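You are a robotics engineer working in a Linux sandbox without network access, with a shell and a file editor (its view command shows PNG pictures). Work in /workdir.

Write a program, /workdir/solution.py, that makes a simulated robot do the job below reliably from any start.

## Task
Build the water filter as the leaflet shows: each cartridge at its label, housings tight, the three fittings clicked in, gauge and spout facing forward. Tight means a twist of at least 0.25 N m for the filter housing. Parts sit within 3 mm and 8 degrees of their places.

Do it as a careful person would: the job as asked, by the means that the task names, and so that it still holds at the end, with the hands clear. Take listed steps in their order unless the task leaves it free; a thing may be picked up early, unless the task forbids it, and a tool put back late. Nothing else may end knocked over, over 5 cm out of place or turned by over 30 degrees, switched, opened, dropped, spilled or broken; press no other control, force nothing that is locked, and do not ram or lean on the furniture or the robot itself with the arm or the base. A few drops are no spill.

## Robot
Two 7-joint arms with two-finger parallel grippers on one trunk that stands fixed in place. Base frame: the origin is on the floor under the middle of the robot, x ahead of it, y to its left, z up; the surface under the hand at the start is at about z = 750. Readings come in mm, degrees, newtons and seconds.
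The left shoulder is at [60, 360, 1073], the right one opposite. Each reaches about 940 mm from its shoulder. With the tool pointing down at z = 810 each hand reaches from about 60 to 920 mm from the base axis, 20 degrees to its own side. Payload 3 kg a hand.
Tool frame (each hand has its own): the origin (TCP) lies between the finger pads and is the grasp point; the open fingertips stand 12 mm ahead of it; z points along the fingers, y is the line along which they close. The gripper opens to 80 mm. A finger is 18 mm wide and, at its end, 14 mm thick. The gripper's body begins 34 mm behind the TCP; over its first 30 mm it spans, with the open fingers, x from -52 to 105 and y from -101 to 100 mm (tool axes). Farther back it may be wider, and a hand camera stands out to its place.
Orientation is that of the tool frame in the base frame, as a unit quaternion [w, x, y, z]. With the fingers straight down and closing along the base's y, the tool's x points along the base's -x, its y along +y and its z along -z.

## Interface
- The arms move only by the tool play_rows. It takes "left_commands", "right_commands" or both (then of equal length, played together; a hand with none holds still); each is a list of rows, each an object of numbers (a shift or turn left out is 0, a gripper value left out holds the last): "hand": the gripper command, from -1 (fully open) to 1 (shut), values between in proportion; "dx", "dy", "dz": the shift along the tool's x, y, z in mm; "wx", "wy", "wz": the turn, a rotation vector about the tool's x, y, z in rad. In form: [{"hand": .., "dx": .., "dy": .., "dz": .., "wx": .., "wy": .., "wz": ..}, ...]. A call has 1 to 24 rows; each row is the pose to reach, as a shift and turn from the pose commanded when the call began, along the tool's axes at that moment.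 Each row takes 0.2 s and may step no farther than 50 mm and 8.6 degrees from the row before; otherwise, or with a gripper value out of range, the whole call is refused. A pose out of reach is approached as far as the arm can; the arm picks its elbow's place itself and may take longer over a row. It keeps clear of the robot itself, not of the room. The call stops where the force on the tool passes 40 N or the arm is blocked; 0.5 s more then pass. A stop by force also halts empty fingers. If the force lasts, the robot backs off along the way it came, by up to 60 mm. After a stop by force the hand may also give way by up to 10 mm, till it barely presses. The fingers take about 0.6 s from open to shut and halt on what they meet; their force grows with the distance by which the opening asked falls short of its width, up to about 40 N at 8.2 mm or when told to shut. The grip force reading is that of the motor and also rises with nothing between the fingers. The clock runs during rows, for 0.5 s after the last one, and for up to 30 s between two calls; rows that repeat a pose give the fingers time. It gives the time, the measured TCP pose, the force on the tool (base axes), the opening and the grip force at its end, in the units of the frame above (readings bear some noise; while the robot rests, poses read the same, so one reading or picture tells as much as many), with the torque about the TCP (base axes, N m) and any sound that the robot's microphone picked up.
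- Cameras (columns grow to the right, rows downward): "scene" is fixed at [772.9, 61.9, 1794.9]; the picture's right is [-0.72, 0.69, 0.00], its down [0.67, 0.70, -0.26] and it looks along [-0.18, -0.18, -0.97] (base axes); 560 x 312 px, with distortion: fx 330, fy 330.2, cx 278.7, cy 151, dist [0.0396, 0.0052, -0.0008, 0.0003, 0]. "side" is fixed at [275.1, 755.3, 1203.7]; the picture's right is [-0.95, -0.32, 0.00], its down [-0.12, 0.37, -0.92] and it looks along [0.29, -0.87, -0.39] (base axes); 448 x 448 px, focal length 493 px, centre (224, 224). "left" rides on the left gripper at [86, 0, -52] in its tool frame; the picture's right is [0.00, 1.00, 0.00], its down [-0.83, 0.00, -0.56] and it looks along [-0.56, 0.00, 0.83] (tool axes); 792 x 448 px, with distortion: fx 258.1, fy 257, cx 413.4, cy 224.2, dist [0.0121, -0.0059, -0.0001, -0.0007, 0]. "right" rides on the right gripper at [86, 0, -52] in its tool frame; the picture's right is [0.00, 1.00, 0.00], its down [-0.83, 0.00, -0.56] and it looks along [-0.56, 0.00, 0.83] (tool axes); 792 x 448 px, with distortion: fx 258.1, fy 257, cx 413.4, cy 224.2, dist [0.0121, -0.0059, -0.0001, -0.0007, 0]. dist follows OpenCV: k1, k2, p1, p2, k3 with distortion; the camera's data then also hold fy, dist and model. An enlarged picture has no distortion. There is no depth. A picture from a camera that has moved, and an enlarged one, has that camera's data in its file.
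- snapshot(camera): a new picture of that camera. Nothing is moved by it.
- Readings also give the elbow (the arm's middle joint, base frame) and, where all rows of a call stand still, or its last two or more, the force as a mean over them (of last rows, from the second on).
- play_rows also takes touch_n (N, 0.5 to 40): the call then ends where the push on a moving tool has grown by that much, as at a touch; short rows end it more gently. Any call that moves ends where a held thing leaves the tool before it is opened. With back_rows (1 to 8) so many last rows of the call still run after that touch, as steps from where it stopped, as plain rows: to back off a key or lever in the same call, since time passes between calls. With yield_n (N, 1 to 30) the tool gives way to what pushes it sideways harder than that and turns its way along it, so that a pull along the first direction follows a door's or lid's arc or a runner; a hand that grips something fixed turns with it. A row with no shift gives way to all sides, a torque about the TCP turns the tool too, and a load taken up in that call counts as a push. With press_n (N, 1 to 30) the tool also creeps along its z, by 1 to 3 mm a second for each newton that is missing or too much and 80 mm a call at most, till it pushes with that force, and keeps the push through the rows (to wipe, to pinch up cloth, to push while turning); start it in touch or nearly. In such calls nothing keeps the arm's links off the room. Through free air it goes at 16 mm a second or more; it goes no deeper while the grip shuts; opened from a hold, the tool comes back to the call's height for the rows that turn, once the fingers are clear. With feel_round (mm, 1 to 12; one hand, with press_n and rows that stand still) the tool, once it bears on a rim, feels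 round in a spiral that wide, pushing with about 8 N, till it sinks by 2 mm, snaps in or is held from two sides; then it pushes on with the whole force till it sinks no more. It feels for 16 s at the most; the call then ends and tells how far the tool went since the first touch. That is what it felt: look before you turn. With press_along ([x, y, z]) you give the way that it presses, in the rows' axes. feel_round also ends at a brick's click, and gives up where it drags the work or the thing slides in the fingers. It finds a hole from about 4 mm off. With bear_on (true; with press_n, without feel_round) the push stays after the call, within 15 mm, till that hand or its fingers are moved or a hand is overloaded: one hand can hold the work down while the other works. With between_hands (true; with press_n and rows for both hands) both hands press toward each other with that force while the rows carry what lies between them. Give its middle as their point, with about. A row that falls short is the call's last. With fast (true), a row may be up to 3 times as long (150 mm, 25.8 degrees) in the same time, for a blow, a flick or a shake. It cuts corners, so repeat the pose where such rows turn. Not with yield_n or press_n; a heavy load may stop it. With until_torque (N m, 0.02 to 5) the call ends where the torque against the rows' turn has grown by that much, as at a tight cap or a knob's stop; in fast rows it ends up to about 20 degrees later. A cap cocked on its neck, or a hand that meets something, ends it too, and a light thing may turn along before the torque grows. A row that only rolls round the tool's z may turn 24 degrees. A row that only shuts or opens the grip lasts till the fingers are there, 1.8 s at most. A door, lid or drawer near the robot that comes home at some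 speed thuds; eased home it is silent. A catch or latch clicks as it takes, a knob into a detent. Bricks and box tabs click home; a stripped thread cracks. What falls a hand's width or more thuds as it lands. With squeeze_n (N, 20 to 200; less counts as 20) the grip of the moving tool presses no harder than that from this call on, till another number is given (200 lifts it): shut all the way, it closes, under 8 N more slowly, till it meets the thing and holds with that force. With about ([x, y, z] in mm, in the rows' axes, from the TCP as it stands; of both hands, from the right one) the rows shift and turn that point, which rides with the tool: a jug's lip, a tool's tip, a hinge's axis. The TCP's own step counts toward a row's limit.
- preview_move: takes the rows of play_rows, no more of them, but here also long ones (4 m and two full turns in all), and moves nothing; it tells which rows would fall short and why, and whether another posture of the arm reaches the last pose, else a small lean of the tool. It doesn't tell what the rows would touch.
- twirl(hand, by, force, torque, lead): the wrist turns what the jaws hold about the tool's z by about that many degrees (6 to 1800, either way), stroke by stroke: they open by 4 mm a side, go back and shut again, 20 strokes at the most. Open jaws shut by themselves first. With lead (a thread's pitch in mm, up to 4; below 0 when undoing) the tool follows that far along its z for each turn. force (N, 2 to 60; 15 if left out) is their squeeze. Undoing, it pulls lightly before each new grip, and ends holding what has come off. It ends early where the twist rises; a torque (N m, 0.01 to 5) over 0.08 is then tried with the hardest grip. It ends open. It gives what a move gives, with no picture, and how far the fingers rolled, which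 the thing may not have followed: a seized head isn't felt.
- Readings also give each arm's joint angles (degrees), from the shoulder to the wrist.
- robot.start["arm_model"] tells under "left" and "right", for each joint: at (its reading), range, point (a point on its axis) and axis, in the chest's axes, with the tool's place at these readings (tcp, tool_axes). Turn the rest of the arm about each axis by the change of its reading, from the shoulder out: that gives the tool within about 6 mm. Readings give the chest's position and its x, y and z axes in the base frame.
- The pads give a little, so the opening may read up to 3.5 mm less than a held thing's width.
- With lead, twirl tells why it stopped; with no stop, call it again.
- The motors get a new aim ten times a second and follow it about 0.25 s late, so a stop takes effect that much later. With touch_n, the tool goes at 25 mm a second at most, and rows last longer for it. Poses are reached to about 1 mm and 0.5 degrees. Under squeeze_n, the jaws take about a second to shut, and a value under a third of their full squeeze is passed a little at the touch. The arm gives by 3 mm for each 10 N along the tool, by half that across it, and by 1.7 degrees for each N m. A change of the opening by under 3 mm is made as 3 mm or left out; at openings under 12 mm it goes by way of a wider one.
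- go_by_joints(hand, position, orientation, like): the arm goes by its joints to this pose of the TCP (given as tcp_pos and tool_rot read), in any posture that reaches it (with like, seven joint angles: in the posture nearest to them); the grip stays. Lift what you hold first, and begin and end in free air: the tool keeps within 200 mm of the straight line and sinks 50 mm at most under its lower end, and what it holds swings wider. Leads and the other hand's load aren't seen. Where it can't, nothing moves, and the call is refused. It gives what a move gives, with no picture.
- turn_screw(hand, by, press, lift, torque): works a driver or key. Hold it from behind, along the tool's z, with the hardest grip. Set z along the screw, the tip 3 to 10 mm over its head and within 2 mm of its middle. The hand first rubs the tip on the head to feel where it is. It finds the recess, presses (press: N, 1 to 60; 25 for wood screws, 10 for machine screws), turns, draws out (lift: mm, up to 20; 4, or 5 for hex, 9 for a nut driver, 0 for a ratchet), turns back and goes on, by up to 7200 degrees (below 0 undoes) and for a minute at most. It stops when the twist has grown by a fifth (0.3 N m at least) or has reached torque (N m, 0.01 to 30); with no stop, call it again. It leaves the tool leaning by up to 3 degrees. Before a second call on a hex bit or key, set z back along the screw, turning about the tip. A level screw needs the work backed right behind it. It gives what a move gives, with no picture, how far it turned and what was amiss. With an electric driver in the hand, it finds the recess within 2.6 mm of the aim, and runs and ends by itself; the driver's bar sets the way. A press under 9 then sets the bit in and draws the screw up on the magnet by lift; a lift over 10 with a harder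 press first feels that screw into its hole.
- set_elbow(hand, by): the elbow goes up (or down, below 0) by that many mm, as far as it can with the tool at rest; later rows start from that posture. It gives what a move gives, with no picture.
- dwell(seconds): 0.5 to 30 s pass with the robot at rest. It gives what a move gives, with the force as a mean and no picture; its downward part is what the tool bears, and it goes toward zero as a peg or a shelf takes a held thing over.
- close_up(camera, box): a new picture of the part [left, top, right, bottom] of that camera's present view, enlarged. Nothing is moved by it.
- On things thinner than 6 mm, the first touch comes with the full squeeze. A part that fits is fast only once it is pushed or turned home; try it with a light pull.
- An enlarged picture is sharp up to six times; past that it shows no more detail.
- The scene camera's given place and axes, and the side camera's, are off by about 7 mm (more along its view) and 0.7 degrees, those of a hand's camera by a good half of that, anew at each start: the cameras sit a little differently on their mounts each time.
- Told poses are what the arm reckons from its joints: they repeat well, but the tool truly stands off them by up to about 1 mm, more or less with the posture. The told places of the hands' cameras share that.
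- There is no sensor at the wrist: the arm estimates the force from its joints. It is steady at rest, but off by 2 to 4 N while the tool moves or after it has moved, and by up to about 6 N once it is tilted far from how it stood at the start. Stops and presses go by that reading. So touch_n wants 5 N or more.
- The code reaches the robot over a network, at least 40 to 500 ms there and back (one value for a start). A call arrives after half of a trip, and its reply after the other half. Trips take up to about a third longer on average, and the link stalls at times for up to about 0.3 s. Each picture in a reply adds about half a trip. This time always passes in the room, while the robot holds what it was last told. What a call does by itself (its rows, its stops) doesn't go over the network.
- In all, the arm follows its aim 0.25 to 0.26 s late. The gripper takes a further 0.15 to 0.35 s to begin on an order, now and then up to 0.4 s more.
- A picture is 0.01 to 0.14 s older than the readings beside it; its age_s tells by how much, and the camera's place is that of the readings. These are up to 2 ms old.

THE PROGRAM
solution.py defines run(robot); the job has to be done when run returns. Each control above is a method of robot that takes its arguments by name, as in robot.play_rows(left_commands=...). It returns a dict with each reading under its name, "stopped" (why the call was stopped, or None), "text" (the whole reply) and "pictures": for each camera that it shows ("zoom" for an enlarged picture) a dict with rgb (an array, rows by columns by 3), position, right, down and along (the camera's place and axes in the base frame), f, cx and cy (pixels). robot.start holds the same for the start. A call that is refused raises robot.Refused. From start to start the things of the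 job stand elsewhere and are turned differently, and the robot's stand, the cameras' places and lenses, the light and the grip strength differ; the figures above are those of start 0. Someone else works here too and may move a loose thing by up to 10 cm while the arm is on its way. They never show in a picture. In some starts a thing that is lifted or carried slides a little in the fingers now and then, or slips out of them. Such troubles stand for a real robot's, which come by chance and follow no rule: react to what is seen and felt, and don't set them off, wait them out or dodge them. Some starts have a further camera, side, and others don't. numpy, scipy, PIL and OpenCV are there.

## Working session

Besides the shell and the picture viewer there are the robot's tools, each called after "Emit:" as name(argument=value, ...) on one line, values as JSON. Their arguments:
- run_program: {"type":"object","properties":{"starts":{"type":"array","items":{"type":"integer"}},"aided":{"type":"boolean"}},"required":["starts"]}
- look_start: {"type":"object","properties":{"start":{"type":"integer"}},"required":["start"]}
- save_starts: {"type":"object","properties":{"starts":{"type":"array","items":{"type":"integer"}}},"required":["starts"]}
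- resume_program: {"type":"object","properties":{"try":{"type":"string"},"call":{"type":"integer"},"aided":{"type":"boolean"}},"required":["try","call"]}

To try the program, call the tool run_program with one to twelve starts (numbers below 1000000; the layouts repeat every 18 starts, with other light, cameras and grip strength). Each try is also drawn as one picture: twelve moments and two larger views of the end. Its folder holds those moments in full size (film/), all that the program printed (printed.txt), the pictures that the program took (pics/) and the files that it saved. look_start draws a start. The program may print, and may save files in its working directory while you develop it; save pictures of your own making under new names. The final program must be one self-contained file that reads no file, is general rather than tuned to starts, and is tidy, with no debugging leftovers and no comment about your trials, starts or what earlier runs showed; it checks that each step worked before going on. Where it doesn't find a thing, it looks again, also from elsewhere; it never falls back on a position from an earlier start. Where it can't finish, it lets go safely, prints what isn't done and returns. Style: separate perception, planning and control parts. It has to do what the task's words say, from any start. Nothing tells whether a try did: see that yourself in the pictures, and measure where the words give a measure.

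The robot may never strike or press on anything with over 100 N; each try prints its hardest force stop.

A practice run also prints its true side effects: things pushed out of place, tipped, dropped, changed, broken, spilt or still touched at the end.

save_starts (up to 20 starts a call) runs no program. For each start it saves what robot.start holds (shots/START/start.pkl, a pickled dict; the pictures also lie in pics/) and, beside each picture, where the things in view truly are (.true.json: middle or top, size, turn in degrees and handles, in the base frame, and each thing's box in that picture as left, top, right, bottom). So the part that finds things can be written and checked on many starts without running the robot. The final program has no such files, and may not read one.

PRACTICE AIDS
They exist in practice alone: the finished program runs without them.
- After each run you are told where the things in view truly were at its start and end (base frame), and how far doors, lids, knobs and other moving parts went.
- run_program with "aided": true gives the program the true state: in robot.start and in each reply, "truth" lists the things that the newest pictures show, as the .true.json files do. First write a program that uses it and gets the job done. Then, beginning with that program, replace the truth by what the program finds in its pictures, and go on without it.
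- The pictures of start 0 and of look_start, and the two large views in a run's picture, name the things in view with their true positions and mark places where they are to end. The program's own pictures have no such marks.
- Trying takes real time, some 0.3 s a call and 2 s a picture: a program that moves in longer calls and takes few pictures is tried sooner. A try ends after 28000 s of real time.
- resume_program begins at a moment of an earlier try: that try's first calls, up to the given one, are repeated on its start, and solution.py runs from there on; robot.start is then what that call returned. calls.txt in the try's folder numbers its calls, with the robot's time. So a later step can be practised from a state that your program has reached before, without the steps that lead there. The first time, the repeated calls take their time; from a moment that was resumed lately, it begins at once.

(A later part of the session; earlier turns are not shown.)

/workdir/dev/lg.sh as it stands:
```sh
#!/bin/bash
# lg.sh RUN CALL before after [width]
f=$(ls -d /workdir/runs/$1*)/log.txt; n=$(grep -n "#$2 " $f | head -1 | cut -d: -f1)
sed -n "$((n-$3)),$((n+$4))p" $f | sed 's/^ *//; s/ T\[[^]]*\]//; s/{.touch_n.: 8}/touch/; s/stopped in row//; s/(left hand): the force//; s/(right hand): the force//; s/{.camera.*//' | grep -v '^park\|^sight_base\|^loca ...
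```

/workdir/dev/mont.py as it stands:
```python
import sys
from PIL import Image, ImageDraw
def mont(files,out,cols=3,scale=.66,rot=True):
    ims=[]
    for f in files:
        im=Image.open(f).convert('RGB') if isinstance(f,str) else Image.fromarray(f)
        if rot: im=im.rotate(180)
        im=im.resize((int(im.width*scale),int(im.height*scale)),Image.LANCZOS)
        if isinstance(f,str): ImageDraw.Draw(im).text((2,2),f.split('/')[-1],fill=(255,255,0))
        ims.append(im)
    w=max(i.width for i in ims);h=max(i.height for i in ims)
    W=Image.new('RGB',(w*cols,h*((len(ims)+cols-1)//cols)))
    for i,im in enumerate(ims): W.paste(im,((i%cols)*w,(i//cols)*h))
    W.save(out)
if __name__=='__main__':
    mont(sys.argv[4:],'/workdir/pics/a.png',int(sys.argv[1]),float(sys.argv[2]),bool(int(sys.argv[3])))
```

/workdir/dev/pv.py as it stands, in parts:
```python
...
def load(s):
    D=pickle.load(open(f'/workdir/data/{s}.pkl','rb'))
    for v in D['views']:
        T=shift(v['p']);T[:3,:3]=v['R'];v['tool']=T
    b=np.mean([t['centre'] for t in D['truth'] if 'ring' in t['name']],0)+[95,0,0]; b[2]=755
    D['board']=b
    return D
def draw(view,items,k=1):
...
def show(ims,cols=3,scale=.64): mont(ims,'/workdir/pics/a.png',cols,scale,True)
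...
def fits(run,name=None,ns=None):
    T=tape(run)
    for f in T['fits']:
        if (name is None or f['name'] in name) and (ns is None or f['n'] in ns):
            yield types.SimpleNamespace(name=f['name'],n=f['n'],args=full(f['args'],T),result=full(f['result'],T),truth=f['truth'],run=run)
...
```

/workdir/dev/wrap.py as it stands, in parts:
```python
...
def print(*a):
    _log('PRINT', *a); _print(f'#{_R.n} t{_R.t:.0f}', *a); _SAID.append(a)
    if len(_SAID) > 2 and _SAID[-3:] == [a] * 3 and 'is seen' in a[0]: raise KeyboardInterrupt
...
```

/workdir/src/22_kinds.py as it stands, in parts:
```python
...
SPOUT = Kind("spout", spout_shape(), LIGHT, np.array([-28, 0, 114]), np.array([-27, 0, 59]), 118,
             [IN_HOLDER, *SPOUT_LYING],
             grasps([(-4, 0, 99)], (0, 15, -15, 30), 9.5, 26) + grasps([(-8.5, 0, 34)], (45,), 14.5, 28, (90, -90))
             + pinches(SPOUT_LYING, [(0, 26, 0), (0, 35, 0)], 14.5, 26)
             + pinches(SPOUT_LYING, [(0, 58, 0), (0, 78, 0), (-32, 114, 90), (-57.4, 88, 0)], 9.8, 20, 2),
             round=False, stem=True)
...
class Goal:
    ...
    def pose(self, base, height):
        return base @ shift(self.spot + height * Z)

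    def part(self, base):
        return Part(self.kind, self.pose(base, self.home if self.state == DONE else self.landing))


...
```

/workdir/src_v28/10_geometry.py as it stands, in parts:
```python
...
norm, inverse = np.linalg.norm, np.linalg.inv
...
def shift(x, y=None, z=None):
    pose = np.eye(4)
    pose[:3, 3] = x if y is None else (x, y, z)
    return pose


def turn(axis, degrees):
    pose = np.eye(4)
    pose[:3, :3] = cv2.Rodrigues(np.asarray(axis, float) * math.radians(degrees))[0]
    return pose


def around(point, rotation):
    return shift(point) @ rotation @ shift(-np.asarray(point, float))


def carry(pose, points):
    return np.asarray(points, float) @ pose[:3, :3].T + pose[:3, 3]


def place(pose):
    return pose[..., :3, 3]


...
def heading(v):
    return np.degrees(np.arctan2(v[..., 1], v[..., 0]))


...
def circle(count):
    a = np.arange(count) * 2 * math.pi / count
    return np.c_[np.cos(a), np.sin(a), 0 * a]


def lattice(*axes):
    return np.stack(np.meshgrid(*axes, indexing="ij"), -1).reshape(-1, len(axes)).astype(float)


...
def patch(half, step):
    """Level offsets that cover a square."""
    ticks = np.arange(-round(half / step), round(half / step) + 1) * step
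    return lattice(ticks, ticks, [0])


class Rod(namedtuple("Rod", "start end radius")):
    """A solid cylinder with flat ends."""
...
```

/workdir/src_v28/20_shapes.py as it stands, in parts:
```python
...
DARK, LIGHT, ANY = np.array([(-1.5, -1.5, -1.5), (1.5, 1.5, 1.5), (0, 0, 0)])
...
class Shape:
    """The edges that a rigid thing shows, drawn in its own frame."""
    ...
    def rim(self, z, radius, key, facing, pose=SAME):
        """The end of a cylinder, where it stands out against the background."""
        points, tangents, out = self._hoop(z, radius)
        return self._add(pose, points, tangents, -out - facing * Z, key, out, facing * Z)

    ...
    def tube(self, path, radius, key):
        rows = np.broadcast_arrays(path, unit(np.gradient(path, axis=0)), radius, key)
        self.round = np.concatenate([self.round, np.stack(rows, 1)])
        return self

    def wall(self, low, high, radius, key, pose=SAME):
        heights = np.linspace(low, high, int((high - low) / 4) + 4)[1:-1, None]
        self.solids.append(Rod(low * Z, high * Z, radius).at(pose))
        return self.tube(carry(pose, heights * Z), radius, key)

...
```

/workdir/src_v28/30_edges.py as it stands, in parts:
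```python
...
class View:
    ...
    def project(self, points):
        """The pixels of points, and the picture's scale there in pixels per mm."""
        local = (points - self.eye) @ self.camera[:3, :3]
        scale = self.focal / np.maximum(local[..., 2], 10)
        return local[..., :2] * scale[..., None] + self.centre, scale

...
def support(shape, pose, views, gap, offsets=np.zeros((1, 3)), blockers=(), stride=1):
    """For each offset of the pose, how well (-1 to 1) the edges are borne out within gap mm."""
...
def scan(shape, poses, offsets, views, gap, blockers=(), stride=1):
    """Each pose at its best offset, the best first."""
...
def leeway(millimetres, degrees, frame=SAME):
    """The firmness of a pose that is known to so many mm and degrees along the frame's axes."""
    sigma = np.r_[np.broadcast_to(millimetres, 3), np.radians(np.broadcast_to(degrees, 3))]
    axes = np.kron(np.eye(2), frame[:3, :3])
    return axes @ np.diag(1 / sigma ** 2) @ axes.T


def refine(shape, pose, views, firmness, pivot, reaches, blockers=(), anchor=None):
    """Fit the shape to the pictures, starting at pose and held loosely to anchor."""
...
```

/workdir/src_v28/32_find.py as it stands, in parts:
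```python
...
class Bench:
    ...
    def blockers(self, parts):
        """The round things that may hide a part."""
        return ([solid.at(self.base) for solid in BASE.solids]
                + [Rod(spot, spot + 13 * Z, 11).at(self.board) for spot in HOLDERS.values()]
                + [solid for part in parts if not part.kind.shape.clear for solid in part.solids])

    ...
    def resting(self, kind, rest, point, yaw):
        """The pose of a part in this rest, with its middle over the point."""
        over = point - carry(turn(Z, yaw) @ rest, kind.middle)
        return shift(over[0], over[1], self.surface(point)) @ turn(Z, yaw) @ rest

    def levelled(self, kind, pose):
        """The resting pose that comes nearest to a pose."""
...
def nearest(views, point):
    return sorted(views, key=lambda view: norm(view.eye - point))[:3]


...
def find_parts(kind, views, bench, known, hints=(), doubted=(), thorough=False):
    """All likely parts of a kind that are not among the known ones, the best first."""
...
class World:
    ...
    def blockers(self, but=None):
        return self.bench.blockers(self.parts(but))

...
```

```bash
cd /workdir/dev; cat > a.py <<'E'
from pv import *
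ims=[]
for f in fits('030_start66',['look_closely'],[735]):
    for v in f.args[1]: ims+= [draw(v,[]),draw(v,[(SPOUT.shape,f.args[0].pose)])]
for f in fits('030_start66',['find_parts'],[728,748]):
    if len(f.args)>6 and f.args[6]:
        v=f.args[1][3];u=v.project(np.array([[595,-182,762.]]))[0][0].astype(int)
        im=draw(v,[],4);ims.append(im[max(4*u[1]-224,0):4*u[1]+224,max(4*u[0]-396,0):4*u[0]+396])
show([cv2.resize(i,(792,448)) for i in ims],2,1)
E
python a.py
```

```text
(no output)
```

View /workdir/pics/a.png

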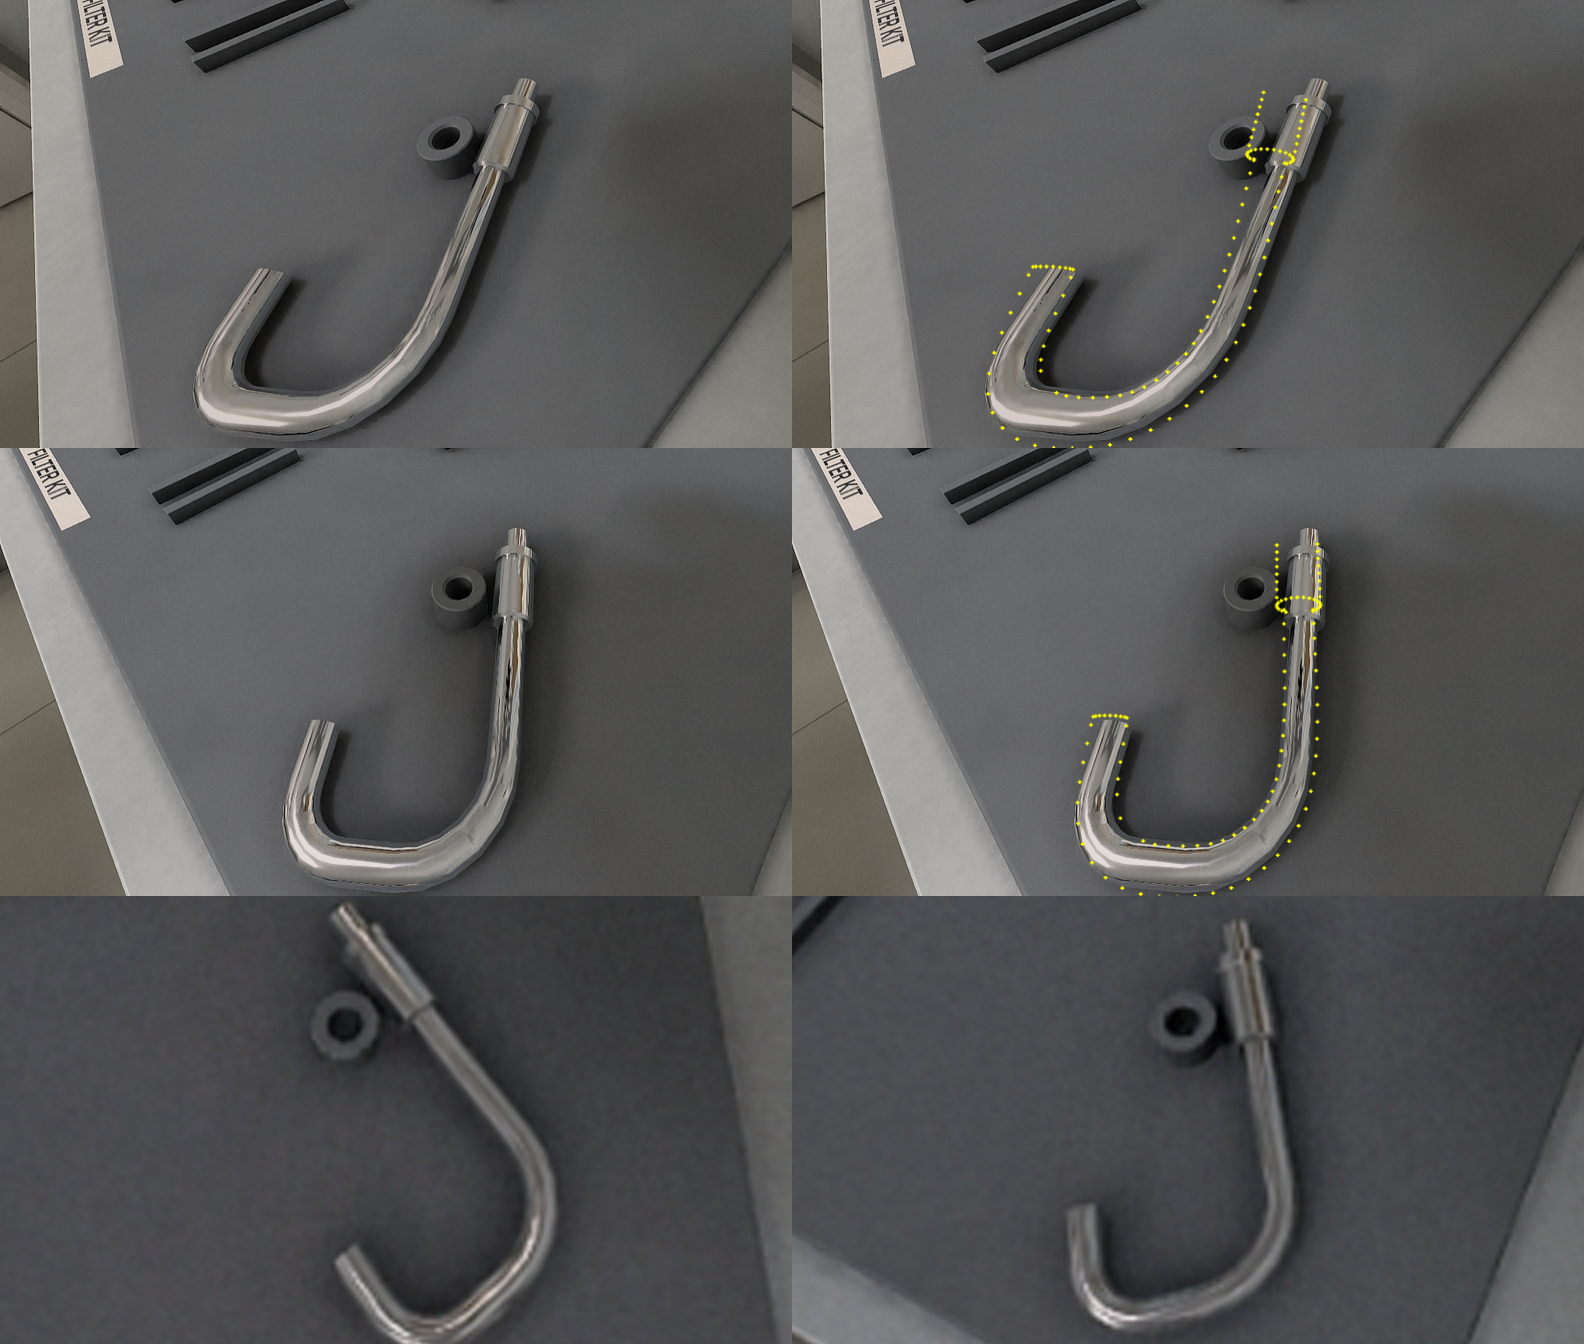

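```bash
cd /workdir/dev; cat > a.py <<'E'
from pv import *
f=next(fits('030_start66',['look_closely'],[735]));part,views,bench,blockers=f.args
best=None
rested=bench.levelled(SPOUT,part.pose)
poses=[around(carry(rested,SPOUT.middle),turn(Z,yaw))@rested for yaw in range(-20,21,2)]
r=scan(SPOUT.shape,poses,patch(14,1),views,1.0,blockers)[:4]
for m in r: print(carry(m.pose,SPOUT.middle),heading(m.pose[:3,2]),m.score)
print('rested',carry(rested,SPOUT.middle),heading(rested[:3,2]))
m=refine(SPOUT.shape,r[0].pose,views,leeway((5,5,1),4),SPOUT.middle,(2,1.5,1,.7,.5),blockers);print(m.score,m.pose,carry(m.pose,SPOUT.middle))
pickle.dump(m.pose,open('/tmp/sp.pkl','wb'))
ims=[];k=6
for v in views:
    xs,zs=np.arange(-75,20,1/k),np.arange(-10,130,1/k)
    P=lattice(xs,[0],zs).reshape(len(xs),len(zs),3)
    u=v.project(carry(m.pose,P))[0].astype('f4')
    im=cv2.remap(draw(v,[]),u[...,0],u[...,1],cv2.INTER_CUBIC)
    im=np.clip(im*1.4,0,255).astype('u1')
    for x in range(-70,20,10): im[int((x+75)*k),::4]=(0,255,0)
    for z in range(0,130,10): im[::4,int((z+10)*k)]=(0,255,0)
    for p in SPOUT.shape.round[:,0]: cv2.circle(im,(int((p[2]+10)*k),int((p[0]+75)*k)),2,(255,255,0),-1)
    ims+=[im,cv2.resize(draw(v,[(SPOUT.shape,m.pose)]),im.shape[1::-1])]
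show(ims,2,1)
E
python a.py; cat ../src/30_edges.py
```

```text
[ 594.99 -178.64  761.47] -141.56540621214236 0.4296578649398576
[ 594.99 -178.64  761.47] -139.56540621214236 0.3713430672899708
[ 595.99 -181.64  761.47] -147.56540621214236 0.3052815790618668
[ 593.99 -179.64  761.47] -143.56540621214236 0.2964598336364582
rested [ 592.99 -179.64  761.47] -137.56540621214236
0.44217582939030176 [[   0.62   -0.03   -0.78  657.49]
 [  -0.78   -0.02   -0.62 -163.62]
 [   0.01    1.     -0.03  764.04]
 [   0.      0.      0.      1.  ]] [ 594.53 -179.15  761.88]

# ======================================================================================
# Perception
# ======================================================================================

Match = namedtuple("Match", "pose score")


class View:
    """A picture without distortion, as log colours, with the pose of its camera."""

    def __init__(self, picture, tool, mount_error=SAME, blockers=()):
        rgb, self.focal = picture["rgb"], picture["f"]
        self.centre = np.array([picture["cx"], picture["cy"]]) - 0.5
        if picture.get("dist") is not None:
            ideal = np.array([[self.focal, 0, self.centre[0]], [0, self.focal, self.centre[1]], Z])
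            lens = ideal.copy()
            lens[1, 1] = picture.get("fy", self.focal)
            rgb = cv2.undistort(rgb, lens, np.asarray(picture["dist"], float), None, ideal)
        rgb = rgb.astype(np.float32) + 1
        sparse = np.log(rgb[::6, ::6]).reshape(-1, 3)
        grey = np.median(sparse - sparse.mean(1, keepdims=True), 0) + np.median(sparse)
        self.tones = {0: np.log(rgb * np.exp(-grey).astype(np.float32) + 0.12)}
        self.size = np.array(rgb.shape[1::-1])
        axes = np.array([picture["right"], picture["down"], picture["along"]]).T
        told = shift(picture["position"])
        told[:3, :3] = Rotation.from_matrix(axes).as_matrix()
        self.tool, self.mount, self.blockers = tool, inverse(tool) @ told, list(blockers)
        self.remount(mount_error)

    def remount(self, mount_error):
        self.camera = self.tool @ mount_error @ self.mount
        self.eye = place(self.camera)

    def project(self, points):
        """The pixels of points, and the picture's scale there in pixels per mm."""
        local = (points - self.eye) @ self.camera[:3, :3]
        scale = self.focal / np.maximum(local[..., 2], 10)
        return local[..., :2] * scale[..., None] + self.centre, scale

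    def shows(self, pixels, border=4):
        return ((pixels > border) & (pixels < self.size - 1 - border)).all(-1)

    def tone(self, pixels, blur):
        level = 1.5 ** round(math.log(max(blur, 0.7), 1.5))
        if level not in self.tones:
            self.tones[level] = cv2.GaussianBlur(self.tones[0], (0, 0), level)
        return cv2.remap(self.tones[level], pixels.astype(np.float32), None, cv2.INTER_LINEAR,
                         borderMode=cv2.BORDER_REPLICATE)

    def normals(self, edges):
        """Pixels, scales and inward normals of edges in this picture."""
        pixels, scale = self.project(edges.points)
        along = unit(self.project(edges.points + 0.1 * edges.tangents)[0] - pixels)
        normal = along[:, ::-1] * (1, -1)
        inward = self.project(edges.points + 0.1 * edges.inwards)[0] - pixels
        return pixels, scale, normal * np.sign((normal * inward).sum(1, keepdims=True))


def contrast(shape, inside, outside, beyond, keys):
    """How much the colours across edges look as their keys expect.

    Chrome is full of edges, so its outline is the last one before a calm ground.
    """
    stands_out = 5 * norm(inside - outside, axis=-1)
    if shape.chrome:
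        stands_out /= 1 + (norm(outside - beyond, axis=-1) / 0.15) ** 2
    return np.where(keys.any(-1), dot(inside - outside, keys), stands_out)


def support(shape, pose, views, gap, offsets=np.zeros((1, 3)), blockers=(), stride=1):
    """For each offset of the pose, how well (-1 to 1) the edges are borne out within gap mm."""
    total, count = np.zeros(len(offsets)), np.zeros(len(offsets))
    for view in views:
        edges = shape.edges(pose, view.eye, [*blockers, *view.blockers])
        edges = Edges(*(column[::stride] for column in edges))
        if not len(edges.points):
            continue
        _, scale, normal = view.normals(edges)
        pixels = view.project(edges.points + offsets[:, None])[0]
        step = np.maximum(gap * scale, 1.3)
        across, blur = normal * step[:, None], 0.45 * np.median(step)
        step = contrast(shape, *(view.tone(pixels + k * across, blur) for k in (1, -1, -3)), edges.keys)
        if shape.chrome:  # any change of colour counts, but in clutter there is as much along the edge
            along = across[:, ::-1] * (1, -1)
            step -= 3 * norm(view.tone(pixels + along, blur) - view.tone(pixels - along, blur), axis=-1)
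        shown = view.shows(pixels)
        total += (np.tanh(step) * shown).sum(1)
        count += shown.sum(1)
    return total / np.maximum(count, 25 / stride)


def scan(shape, poses, offsets, views, gap, blockers=(), stride=1):
    """Each pose at its best offset, the best first."""
    found = []
    for pose in poses:
        scores = support(shape, pose, views, gap, offsets, blockers, stride)
        found.append(Match(shift(offsets[scores.argmax()]) @ pose, scores.max()))
    return sorted(found, key=lambda match: -match.score)


def edge_equations(shape, pose, view, reach, pivot, blockers=()):
    """Seek each edge within about reach mm: rows @ twist = misses, with their weights."""
    edges = shape.edges(pose, view.eye, [*blockers, *view.blockers])
    pixels, scale, normal = view.normals(edges)
    shown = view.shows(pixels)
    if not shown.any():
        return np.zeros((0, 6)), np.zeros(0), np.zeros(0)
    points, keys, pixels, scale, normal = (
        a[shown] for a in (edges.points, edges.keys, pixels, scale, normal))
    spread = max(reach * np.median(scale), 1.0)
    pitch = max(spread / 5, 1.0)
    span, ground = int(2.5 * spread / pitch) + 4, max(3, round(1.3 * np.median(scale) / pitch))
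    ticks = np.arange(-span - ground, span + 1) * pitch
    line = pixels[:, None] + ticks[:, None] * normal[:, None]
    aside = (normal[:, ::-1] * (1, -1) * np.maximum(0.7 * scale, 1)[:, None])[:, None]
    profile = sum(view.tone(line + k * aside, pitch) for k in (-1, 0, 1)) / 3
    response = contrast(shape, profile[:, ground + 4:], profile[:, ground:-4], profile[:, :-ground - 4], keys[:, None])
    before, here, after = response[:, :-2], response[:, 1:-1], response[:, 2:]
    peak = (here >= before) & (here > after) & (here > 0)
    where = ticks[ground + 3:-3] + peak * pitch * (before - after) / np.minimum(2 * (before + after) - 4 * here, -1e-6)
    merit = peak * np.tanh(np.maximum(here, 0)) ** 1.5 * np.exp(-0.5 * (where / spread) ** 2)
    best = np.arange(len(points)), merit.argmax(1)
    depthwise = ((pixels - view.centre) * normal).sum(1) / view.focal
    pull = np.c_[normal, -depthwise] @ view.camera[:3, :3].T
    weights = merit[best] / (merit[best] + 0.15) / (0.25 ** 2 + (0.5 / scale) ** 2)
    return np.c_[pull, np.cross(points - pivot, pull)], where[best] / scale, weights


def robust_solution(rows, misses, weights, firmness, drift, reach):
    """Least squares that discount outliers, with a prior of this firmness on step + drift."""
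    step = np.zeros(rows.shape[1])
    for _ in range(4):
        kept = weights / (1 + ((misses - rows @ step) / (0.7 * reach)) ** 2)
        step = np.linalg.solve(rows.T @ (rows * kept[:, None]) + firmness,
                               rows.T @ (misses * kept) - firmness @ drift)
    return step


def leeway(millimetres, degrees, frame=SAME):
    """The firmness of a pose that is known to so many mm and degrees along the frame's axes."""
    sigma = np.r_[np.broadcast_to(millimetres, 3), np.radians(np.broadcast_to(degrees, 3))]
    axes = np.kron(np.eye(2), frame[:3, :3])
    return axes @ np.diag(1 / sigma ** 2) @ axes.T


def refine(shape, pose, views, firmness, pivot, reaches, blockers=(), anchor=None):
    """Fit the shape to the pictures, starting at pose and held loosely to anchor."""
    anchor = pose if anchor is None else anchor
    pivot = carry(anchor, pivot)
    for reach in reaches:
        found = [edge_equations(shape, pose, view, reach, pivot, blockers) for view in views]
        rows, misses, weights = map(np.concatenate, zip(*found))
        drift = untwist(pose @ inverse(anchor), pivot)
        pose = twist(robust_solution(rows, misses, weights, firmness, drift, reach), pivot) @ pose
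    return Match(pose, support(shape, pose, views, 0.8, blockers=blockers)[0])


def twist_map(frame, pivot):
    """The matrix that turns a twist about a frame's origin, in its axes, into one about pivot."""
    axes = frame[:3, :3]
    return np.block([[axes, np.cross(axes.T, pivot - place(frame)).T], [np.zeros((3, 3)), axes]])


def calibrate(groups, base):
    """The error of a hand camera's mount and the base's pose, from pictures of the base.

    Within a group only the hand rolls, so its pictures share the arm's small error of place.
    """
    views = [(index, view) for index, group in enumerate(groups) for view in group]
    seen = []
    for _, view in views:
        rough = base
        for reach, step in ((18, 3), (3, 1.5)):
            rough = scan(ROUGH_BASE, [rough], lattice(*[spaced(-reach, reach, step)] * 3), [view], step, stride=2)[0].pose
        seen.append(refine(BASE, rough, [view], leeway(4, 1), 0 * Z, (2, 2, 1.4, 1, 0.7)).pose)
    pivot, state = place(base), np.zeros(12 + 6 * len(groups))
    firmness = np.diag(np.concatenate([
        np.diag(leeway((30, 30, 0.5), (0.1, 0.1, 5))), np.diag(leeway(4, 0.6)),
        *[np.diag(leeway(0.4, 0.04))] * len(groups)]))
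    for reach in (0.7, 0.5, 0.35, 0.35):
        equations = []
        for number, (index, view) in enumerate(views):
            rows, misses, weights = edge_equations(BASE, seen[number], view, reach, pivot)
            chain = np.zeros((6, len(state)))
            chain[:, :6] = chain[:, 12 + 6 * index:18 + 6 * index] = np.eye(6)
            chain[:, 6:12] = -twist_map(view.tool, pivot)
            misses = misses + rows @ untwist(seen[number] @ inverse(base), pivot)
            equations.append((rows @ chain, misses, weights, chain))
        rows, misses, weights, _ = (np.concatenate(column) for column in zip(*equations))
        for tolerance in (20, 3, 1, reach):
            state += robust_solution(rows, misses - rows @ state, weights, firmness, state, tolerance)
        seen = [twist(chain @ state, pivot) @ base for *_, chain in equations]
    score = np.median([support(BASE, pose, [view], 0.8)[0] for pose, (_, view) in zip(seen, views)])
    return twist(state[6:12], 0 * Z), Match(twist(state[:6], pivot) @ base, score)
```

View /workdir/pics/a.png

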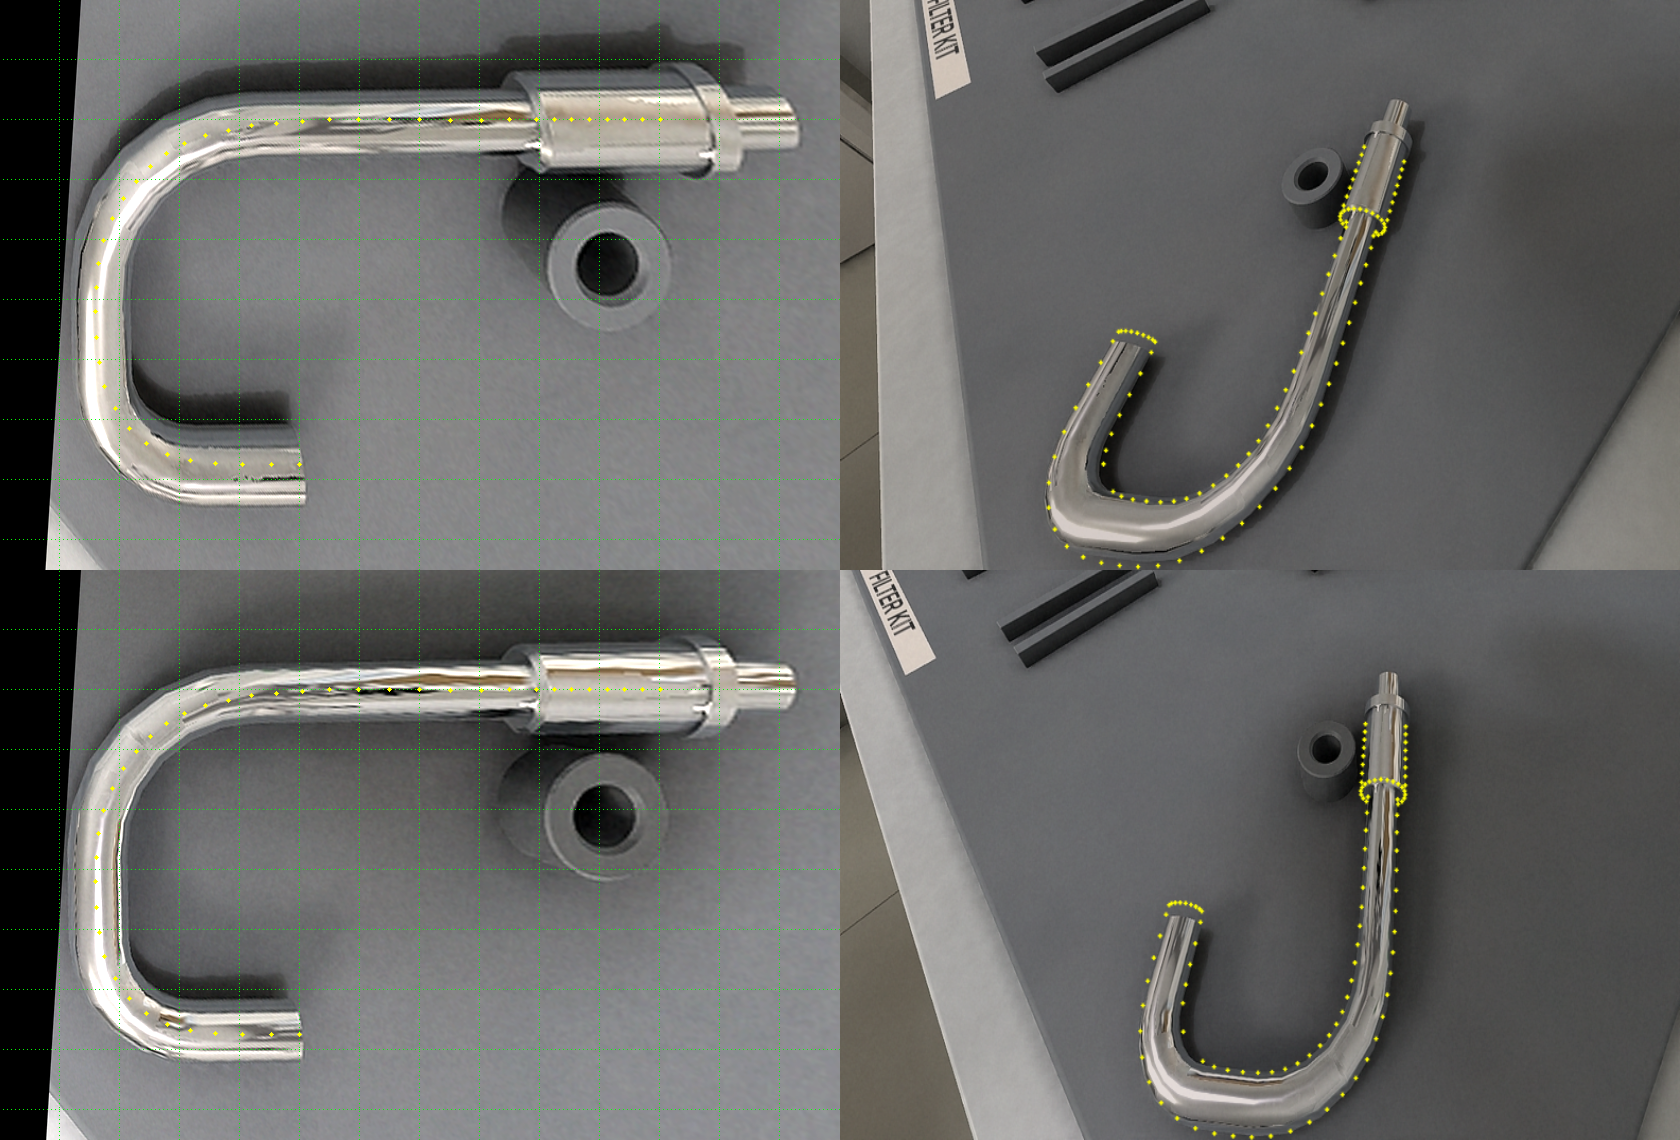

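```bash
cd /workdir; grep -l "find_parts(spout, True)" runs/*/log.txt | while read f; do echo $f $(grep -c "find_parts(spout, True)" $f) $(ls $(dirname $f)/tape.pkl 2>/dev/null); grep -A2 "find_parts(spout, True)" $f | grep "spout\[" | cut -c1-150 | head -8; done; sed -n 1,200p dev/wrap.py | grep -n "fits\|truth" | head -20
```

```text
runs/024_start64/log.txt 1 runs/024_start64/tape.pkl
          spout[590.6, -271.1, 815.0] z[0.0, 0.0, 1.0] yaw-1 s0.46
runs/028_start66/log.txt 3 runs/028_start66/tape.pkl
          spout[595.1, -147.7, 760.0] z[-0.78, 0.62, 0.1] yaw51 s0.47
          spout[595.3, -149.5, 761.2] z[-0.77, 0.64, 0.02] yaw50 s0.37
          spout[595.4, -148.5, 760.2] z[-0.77, 0.63, 0.07] yaw50 s0.40
runs/028_start87/log.txt 1 runs/028_start87/tape.pkl
          spout[491.7, -269.4, 815.0] z[0.0, 0.0, 1.0] yaw2 s0.47
runs/030_start66/log.txt 3 runs/030_start66/tape.pkl
          spout[593.0, -179.6, 770.9] z[-0.72, -0.66, -0.23] yaw-47 s0.44
          spout[852.8, -213.6, 779.0] z[0.16, -0.98, -0.15] yaw17 s0.43
          spout[854.2, -212.0, 776.8] z[0.22, -0.95, -0.22] yaw24 s0.39
27:        s.robot, s.start, s.Refused, s.n, s.t, s.tape, s.truth, s.pics = robot, robot.start, robot.Refused, 0, 0, [], {}, 0
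35:            keep['text'] = keep['text'].split('truth')[0][:1500]
38:            if r.get('truth') and r.get('pictures'): s.truth = r['truth']
52:    c = [t for t in _R.truth if name in t['name'] and 'centre' in t]
79:        if not owner and name in _GRAB: _FITS.append(dict(name=name, n=_R.n, args=_lite(a), result=_lite(r), truth=_R.truth))
143:        _pk.dump(dict(start=dict(_R.start), tape=_R.tape, states=_STATES, fits=_FITS, resume=_RESUME, n0=_N0), open('tape.pkl', 'wb'))
```

```bash
cd /workdir/dev; cat > sp.py <<'E'
from pv import *
import pv
def cases():
    out=[]
    m=pickle.load(open('/tmp/sp.pkl','rb'))
    for f in fits('030_start66',['find_parts']):
        if f.args[0] is SPOUT and len(f.args)>6 and f.args[6]: out.append((f'030:{f.n}',f.args,m))
    T=None
    for f in fits('028_start66',['find_parts']):
        if f.args[0] is SPOUT and len(f.args)>6 and f.args[6]:
            out.append((f'028:{f.n}',f.args,f.args[2].resting(SPOUT,SPOUT.rests[1 if f.result[0].pose[2,1]>0 else 2],np.array([595.3,-149,0]),140.3)))
    return out
if __name__=='__main__':
    C=cases();ims=[]
    for name,a,pose in C:
        for v in nearest(a[1],place(pose))[:3]:
            u=v.project(carry(pose,SPOUT.middle)[None])[0][0]
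            im=draw(v,[],3);M=np.array([[1,0,180-3*u[0]],[0,1,180-3*u[1]]]);ims.append(cv2.warpAffine(im,M,(360,360)))
    v=C[2][1][1]
    for v in nearest(v,np.array([852,-213,778]))[:3]:
        u=v.project(np.array([[852,-213,778.]]))[0][0];im=draw(v,[(SPOUT.shape,list(fits('030_start66',['find_parts'],[760]))[0].result[0].pose)],3);M=np.array([[1,0,180-3*u[0]],[0,1,180-3*u[1]]]);ims.append(cv2.warpAffine(im,M,(360,360)))
    show(ims,6,.8)
E
python sp.py
```

```text
(no output)
```

View /workdir/pics/a.png

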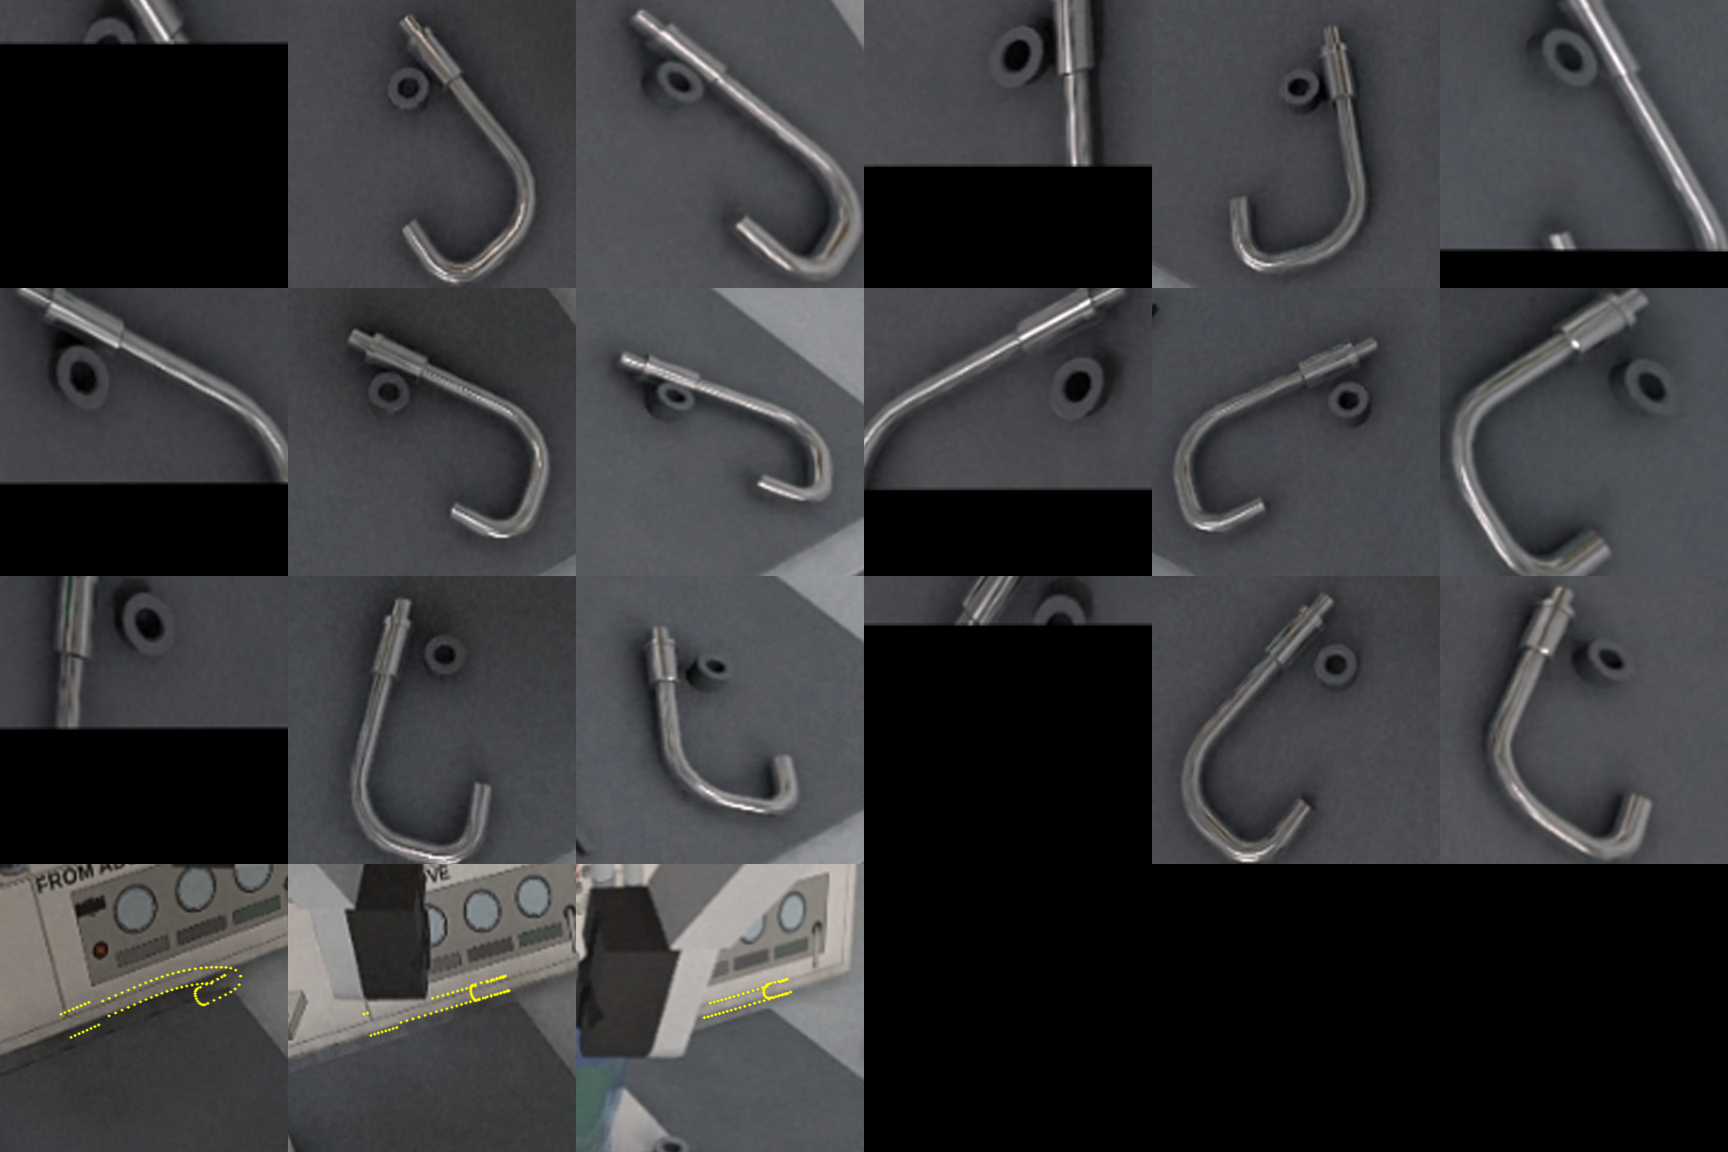

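```bash
cd /workdir/dev; cat > sp2.py <<'E'
from sp import *
def shape(key,r,chrome,stem=True,dz=0):
    bends = np.array([(0, 45), (0, 60), (0, 75), (-.9, 87), (-4.2, 97.8), (-10.6, 106), (-20.1, 111.4),
                      (-32, 113.2), (-45, 112.3), (-54.8, 106), (-58, 95), (-58.2, 82)])
    path = np.insert(CubicSpline(range(12), bends)(np.linspace(0, 11, 34)), 1, 0, axis=1)
    s = Shape(chrome=chrome).tube(path, r, key).wall(17, 43.5, 7.55-(5-r), key).rim(43.5, 7.55, key, 1)
    s.rim(80.3, 5, key, -1, shift(-58.2, 0, 0))
    if stem: s.wall(0,12,r,key).rim(0.3,4.6,key,-1).rim(12,8.5,key,-1)
    s.solids += [Rod(a, b, 5) for a, b in itertools.pairwise(path[::3])]
    return s
V={'old':SPOUT.shape,'any5':shape(ANY,5,True),'any4.4':shape(ANY,4.4,True),'L5':shape(LIGHT,5,False),'L4.4':shape(LIGHT,4.4,False),'2L4.4':shape(2*LIGHT,4.4,False),'2L4.4c':shape(2*LIGHT,4.4,True),'2L4c':shape(2*LIGHT,4,True)}
if __name__=='__main__':
  print(*V)
  def row(name,pose,views,blockers,gap=1.5,fix=leeway(2,2)):
    out=[]
    for s in V.values():
        m=refine(s,pose,views,fix,SPOUT.middle,(3,2,1.5,1,.7),blockers);out.append(f"{support(s,m.pose,views,gap,blockers=blockers)[0]:.2f}/{norm(carry(m.pose,SPOUT.middle)-carry(pose,SPOUT.middle)):.1f}")
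    print(name,*out)
  for name,a,pose in cases(): row('lying '+name,pose,nearest(a[1],place(pose)),a[2].blockers(a[3]))
  f=next(fits('030_start66',['look_closely'],[735]));row('close',pickle.load(open('/tmp/sp.pkl','rb')),f.args[1],f.args[3],.8)
  for f in fits('030_start66',['find_parts'],[728,748,760]):
    for p in f.result:
        if norm(p.middle-(595,-180,762))>50: row('false',p.pose,nearest(f.args[1],p.middle),f.args[2].blockers(f.args[3]))
  for s in (67,68,69,70,71,82,83,84,85,87,89):
    f=next(f for f in fits(f'028_start{s}',['find_parts'],[34]) if f.args[0] is SPOUT);row(f'stand {s}',f.result[0].pose,nearest(f.args[1],f.result[0].middle),f.args[2].blockers(f.args[3]))
    _T=pv._T.clear()
E
python sp2.py
```

```text
old any5 any4.4 L5 L4.4 2L4.4 2L4.4c 2L4c
lying 030:728 0.52/3.4 0.37/1.4 0.45/1.3 0.63/1.7 0.71/2.9 0.77/2.9 0.61/2.9 0.55/2.1
lying 030:748 0.33/1.3 0.31/1.9 0.44/2.2 0.66/1.4 0.72/1.2 0.78/1.2 0.62/1.2 0.57/2.4
lying 030:760 0.58/1.7 0.39/2.7 0.48/2.2 0.66/2.1 0.73/2.7 0.79/2.7 0.62/2.7 0.58/2.1
lying 028:654 0.59/1.0 0.45/1.7 0.54/2.6 0.62/3.1 0.68/3.9 0.74/3.9 0.62/3.9 0.54/3.9
lying 028:666 0.46/1.0 0.44/1.9 0.52/1.3 0.73/2.6 0.76/2.4 0.81/2.4 0.66/2.4 0.62/2.3
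lying 028:678 0.45/1.3 0.41/0.6 0.46/1.0 0.65/3.4 0.70/2.8 0.77/2.8 0.65/2.8 0.62/4.0
close 0.44/0.3 0.48/1.0 0.50/1.0 0.67/1.3 0.71/0.6 0.79/0.7 0.68/0.7 0.63/0.5
false 0.42/1.4 0.23/1.6 0.27/2.2 0.16/2.7 0.15/2.1 0.12/1.9 -0.08/1.9 -0.09/2.5
false 0.49/2.4 0.32/2.2 0.29/1.5 0.21/1.3 0.17/0.6 0.14/2.5 -0.04/2.5 -0.07/3.4
false 0.39/0.2 0.28/1.8 0.25/2.8 0.27/1.1 0.19/0.4 0.22/0.3 0.11/0.3 0.09/2.4
false 0.33/0.7 0.16/0.9 0.11/1.7 -0.08/2.7 -0.07/1.6 -0.11/1.5 -0.26/1.5 -0.24/1.2
false 0.46/1.1 0.35/2.3 0.33/2.1 0.20/1.3 0.21/1.7 0.19/1.7 0.05/1.7 -0.10/1.5
false 0.46/1.6 0.34/1.2 0.32/2.1 0.18/2.0 0.20/1.4 0.18/1.6 0.06/1.6 -0.10/2.2
false 0.42/0.2 0.30/1.9 0.30/1.8 0.21/3.0 0.20/3.2 0.20/3.2 0.12/3.2 -0.00/1.5
stand 67 0.46/1.2 0.50/2.2 0.46/2.8 0.21/2.2 0.27/1.5 0.27/1.6 0.17/1.6 0.33/1.5
stand 68 0.43/1.4 0.50/1.4 0.46/1.7 0.26/3.4 0.29/3.9 0.30/3.7 0.17/3.7 0.38/3.3Traceback (most recent call last):
  File "/workdir/dev/sp2.py", line 25, in <module>
    f=next(f for f in fits(f'028_start{s}',['find_parts'],[34]) if f.args[0] is SPOUT);row(f'stand {s}',f.result[0].pose,nearest(f.args[1],f.result[0].middle),f.args[2].blockers(f.args[3]))
                                                                                                        ~~~~~~~~^^^
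IndexError: list index out of range
```

```bash
cd /workdir; for f in runs/02[4-9]*/log.txt; do echo $f $(grep -A2 "find_parts(spout)" $f | grep -v "find_parts\|^--\|= $\|None\|STATE" | grep -o "s0\.[0-9]*\|= list" | tr '\n' ' '); done; bash dev/lg.sh 028_start69 34 0 75 | grep -A3 spout | head -20; grep -n "PRINT" runs/028_start69/log.txt
```

```text
runs/024_start54/log.txt s0.42 s0.41 s0.41 s0.50 s0.40 s0.43 s0.49 s0.44 s0.44 s0.44 s0.36 s0.43 s0.52 s0.44 s0.44 s0.49 s0.41 s0.45 s0.49 s0.45 s0.44
runs/024_start55/log.txt s0.43 s0.46 s0.39 s0.40 s0.46 s0.37 s0.43 s0.46 s0.38 s0.44 s0.44 s0.39 s0.45 s0.44 s0.42 s0.39 s0.44 s0.44 s0.42 s0.43 s0.41 s0.44 s0.47 s0.39 s0.38 s0.47 s0.41 s0.39 s0.45 s0.41 s0.45
runs/024_start56/log.txt s0.47 s0.48 s0.44 s0.44 s0.50 s0.43 s0.45 s0.50 s0.44 s0.44 s0.51 s0.41 s0.41 s0.53 s0.41 s0.45 s0.52 s0.45 s0.46 s0.48 s0.43 s0.46 s0.51 s0.45 s0.48 s0.49 s0.44 s0.48 s0.49 s0.40 s0.44
runs/024_start57/log.txt s0.52 s0.49 s0.49 s0.49 s0.47 s0.49 s0.50 s0.46 s0.47 s0.50 s0.48 s0.49 s0.49 s0.45 s0.50 s0.50 s0.47 s0.52 s0.52 s0.46 s0.51 s0.51 s0.45 s0.51 s0.54 s0.47 s0.49 s0.50 s0.47 s0.50 s0.54
runs/024_start58/log.txt s0.51 s0.51 s0.47 s0.50 s0.49 s0.49 s0.51 s0.48 s0.46 s0.52 s0.47 s0.48 s0.52 s0.51 s0.47 s0.49 s0.52 s0.47 s0.51 s0.51 s0.51 s0.49 s0.51 s0.49 s0.49 s0.48 s0.49 s0.47 s0.54 s0.49 s0.49
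runs/024_start59/log.txt s0.48 s0.50 s0.41 s0.50 s0.52 s0.43 s0.49 s0.50 s0.43 s0.48 s0.51 s0.43 s0.53 s0.51 s0.43 s0.48 s0.52 s0.42 s0.49 s0.48 s0.41 s0.50 s0.50 s0.43 s0.50 s0.50 s0.41 s0.51 s0.51 s0.42 s0.49
runs/024_start60/log.txt s0.49 s0.46 s0.48 s0.54 s0.48 s0.50 s0.50 s0.44 s0.49 s0.51 s0.50 s0.48 s0.52 s0.45 s0.50 s0.48 s0.47 s0.47 s0.48 s0.46 s0.46 s0.50 s0.43 s0.48 s0.51 s0.46 s0.51 s0.52 s0.39 s0.51 s0.52
runs/024_start61/log.txt s0.43 s0.52 s0.47 s0.49 s0.52 s0.46 s0.53 s0.55 s0.46 s0.54 s0.53 s0.43 s0.56 s0.54 s0.44 s0.50 s0.53 s0.43 s0.51 s0.55 s0.48 s0.51 s0.51 s0.43 s0.55 s0.57 s0.47 s0.52 s0.51 s0.43 s0.57
runs/024_start62/log.txt s0.50 s0.56 s0.51 s0.48 s0.57 s0.49 s0.50 s0.56 s0.50 s0.48 s0.56 s0.49 s0.48 s0.55 s0.50 s0.52 s0.55 s0.53 s0.52 s0.58 s0.50 s0.48 s0.58 s0.49 s0.50 s0.57 s0.50 s0.48 s0.58 s0.50 s0.51
runs/024_start63/log.txt s0.46 s0.43 s0.44 s0.42 s0.44 s0.41 s0.45 s0.44 s0.40 s0.45 s0.48 s0.41 s0.45 s0.46 s0.40 s0.46 s0.42 s0.43 s0.43 s0.48 s0.42 s0.47 s0.44 s0.42 s0.45 s0.43 s0.42 s0.45 s0.43 s0.42 s0.45
runs/024_start64/log.txt s0.47 s0.55 s0.47 s0.48 s0.56 s0.47 s0.45 s0.55 s0.47 s0.47 s0.57 s0.46
runs/024_start65/log.txt s0.46 s0.46 s0.49 s0.45 s0.48 s0.48 s0.46 s0.44 s0.44 s0.41 s0.47 s0.48 s0.45 s0.48 s0.48 s0.44 s0.48 s0.48 s0.46 s0.45 s0.51 s0.47 s0.45 s0.48 s0.45 s0.48 s0.46 s0.46 s0.44
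runs/025_start55/log.txt s0.41 s0.41 s0.46 s0.40
runs/026_start55/log.txt s0.38 s0.40
runs/027_start63/log.txt
runs/028_start66/log.txt s0.53 s0.50 s0.40 s0.54 = list s0.42 s0.48
runs/028_start67/log.txt s0.47 s0.53
runs/028_start68/log.txt s0.43
runs/028_start69/log.txt = list s0.52 s0.45
runs/028_start70/log.txt s0.42
runs/028_start71/log.txt s0.50
runs/028_start82/log.txt s0.48
runs/028_start83/log.txt s0.51
runs/028_start84/log.txt s0.48 s0.53 s0.49
runs/028_start85/log.txt s0.53
runs/028_start87/log.txt s0.46 s0.52 s0.47
runs/028_start89/log.txt s0.48 s0.55
runs/029_start0/log.txt s0.50 s0.48 s0.42 s0.53 s0.51 s0.42 s0.52
runs/029_start13/log.txt s0.55 s0.49 s0.50 s0.52
runs/029_start3/log.txt s0.42
find_parts(spout)
= list
= None cpu27
= None cpu33
338:PRINT Setback: a part slipped out of the fingers.
1209:PRINT Setback: the left arm fell short of its aim.
1372:PRINT The water filter is built.
```

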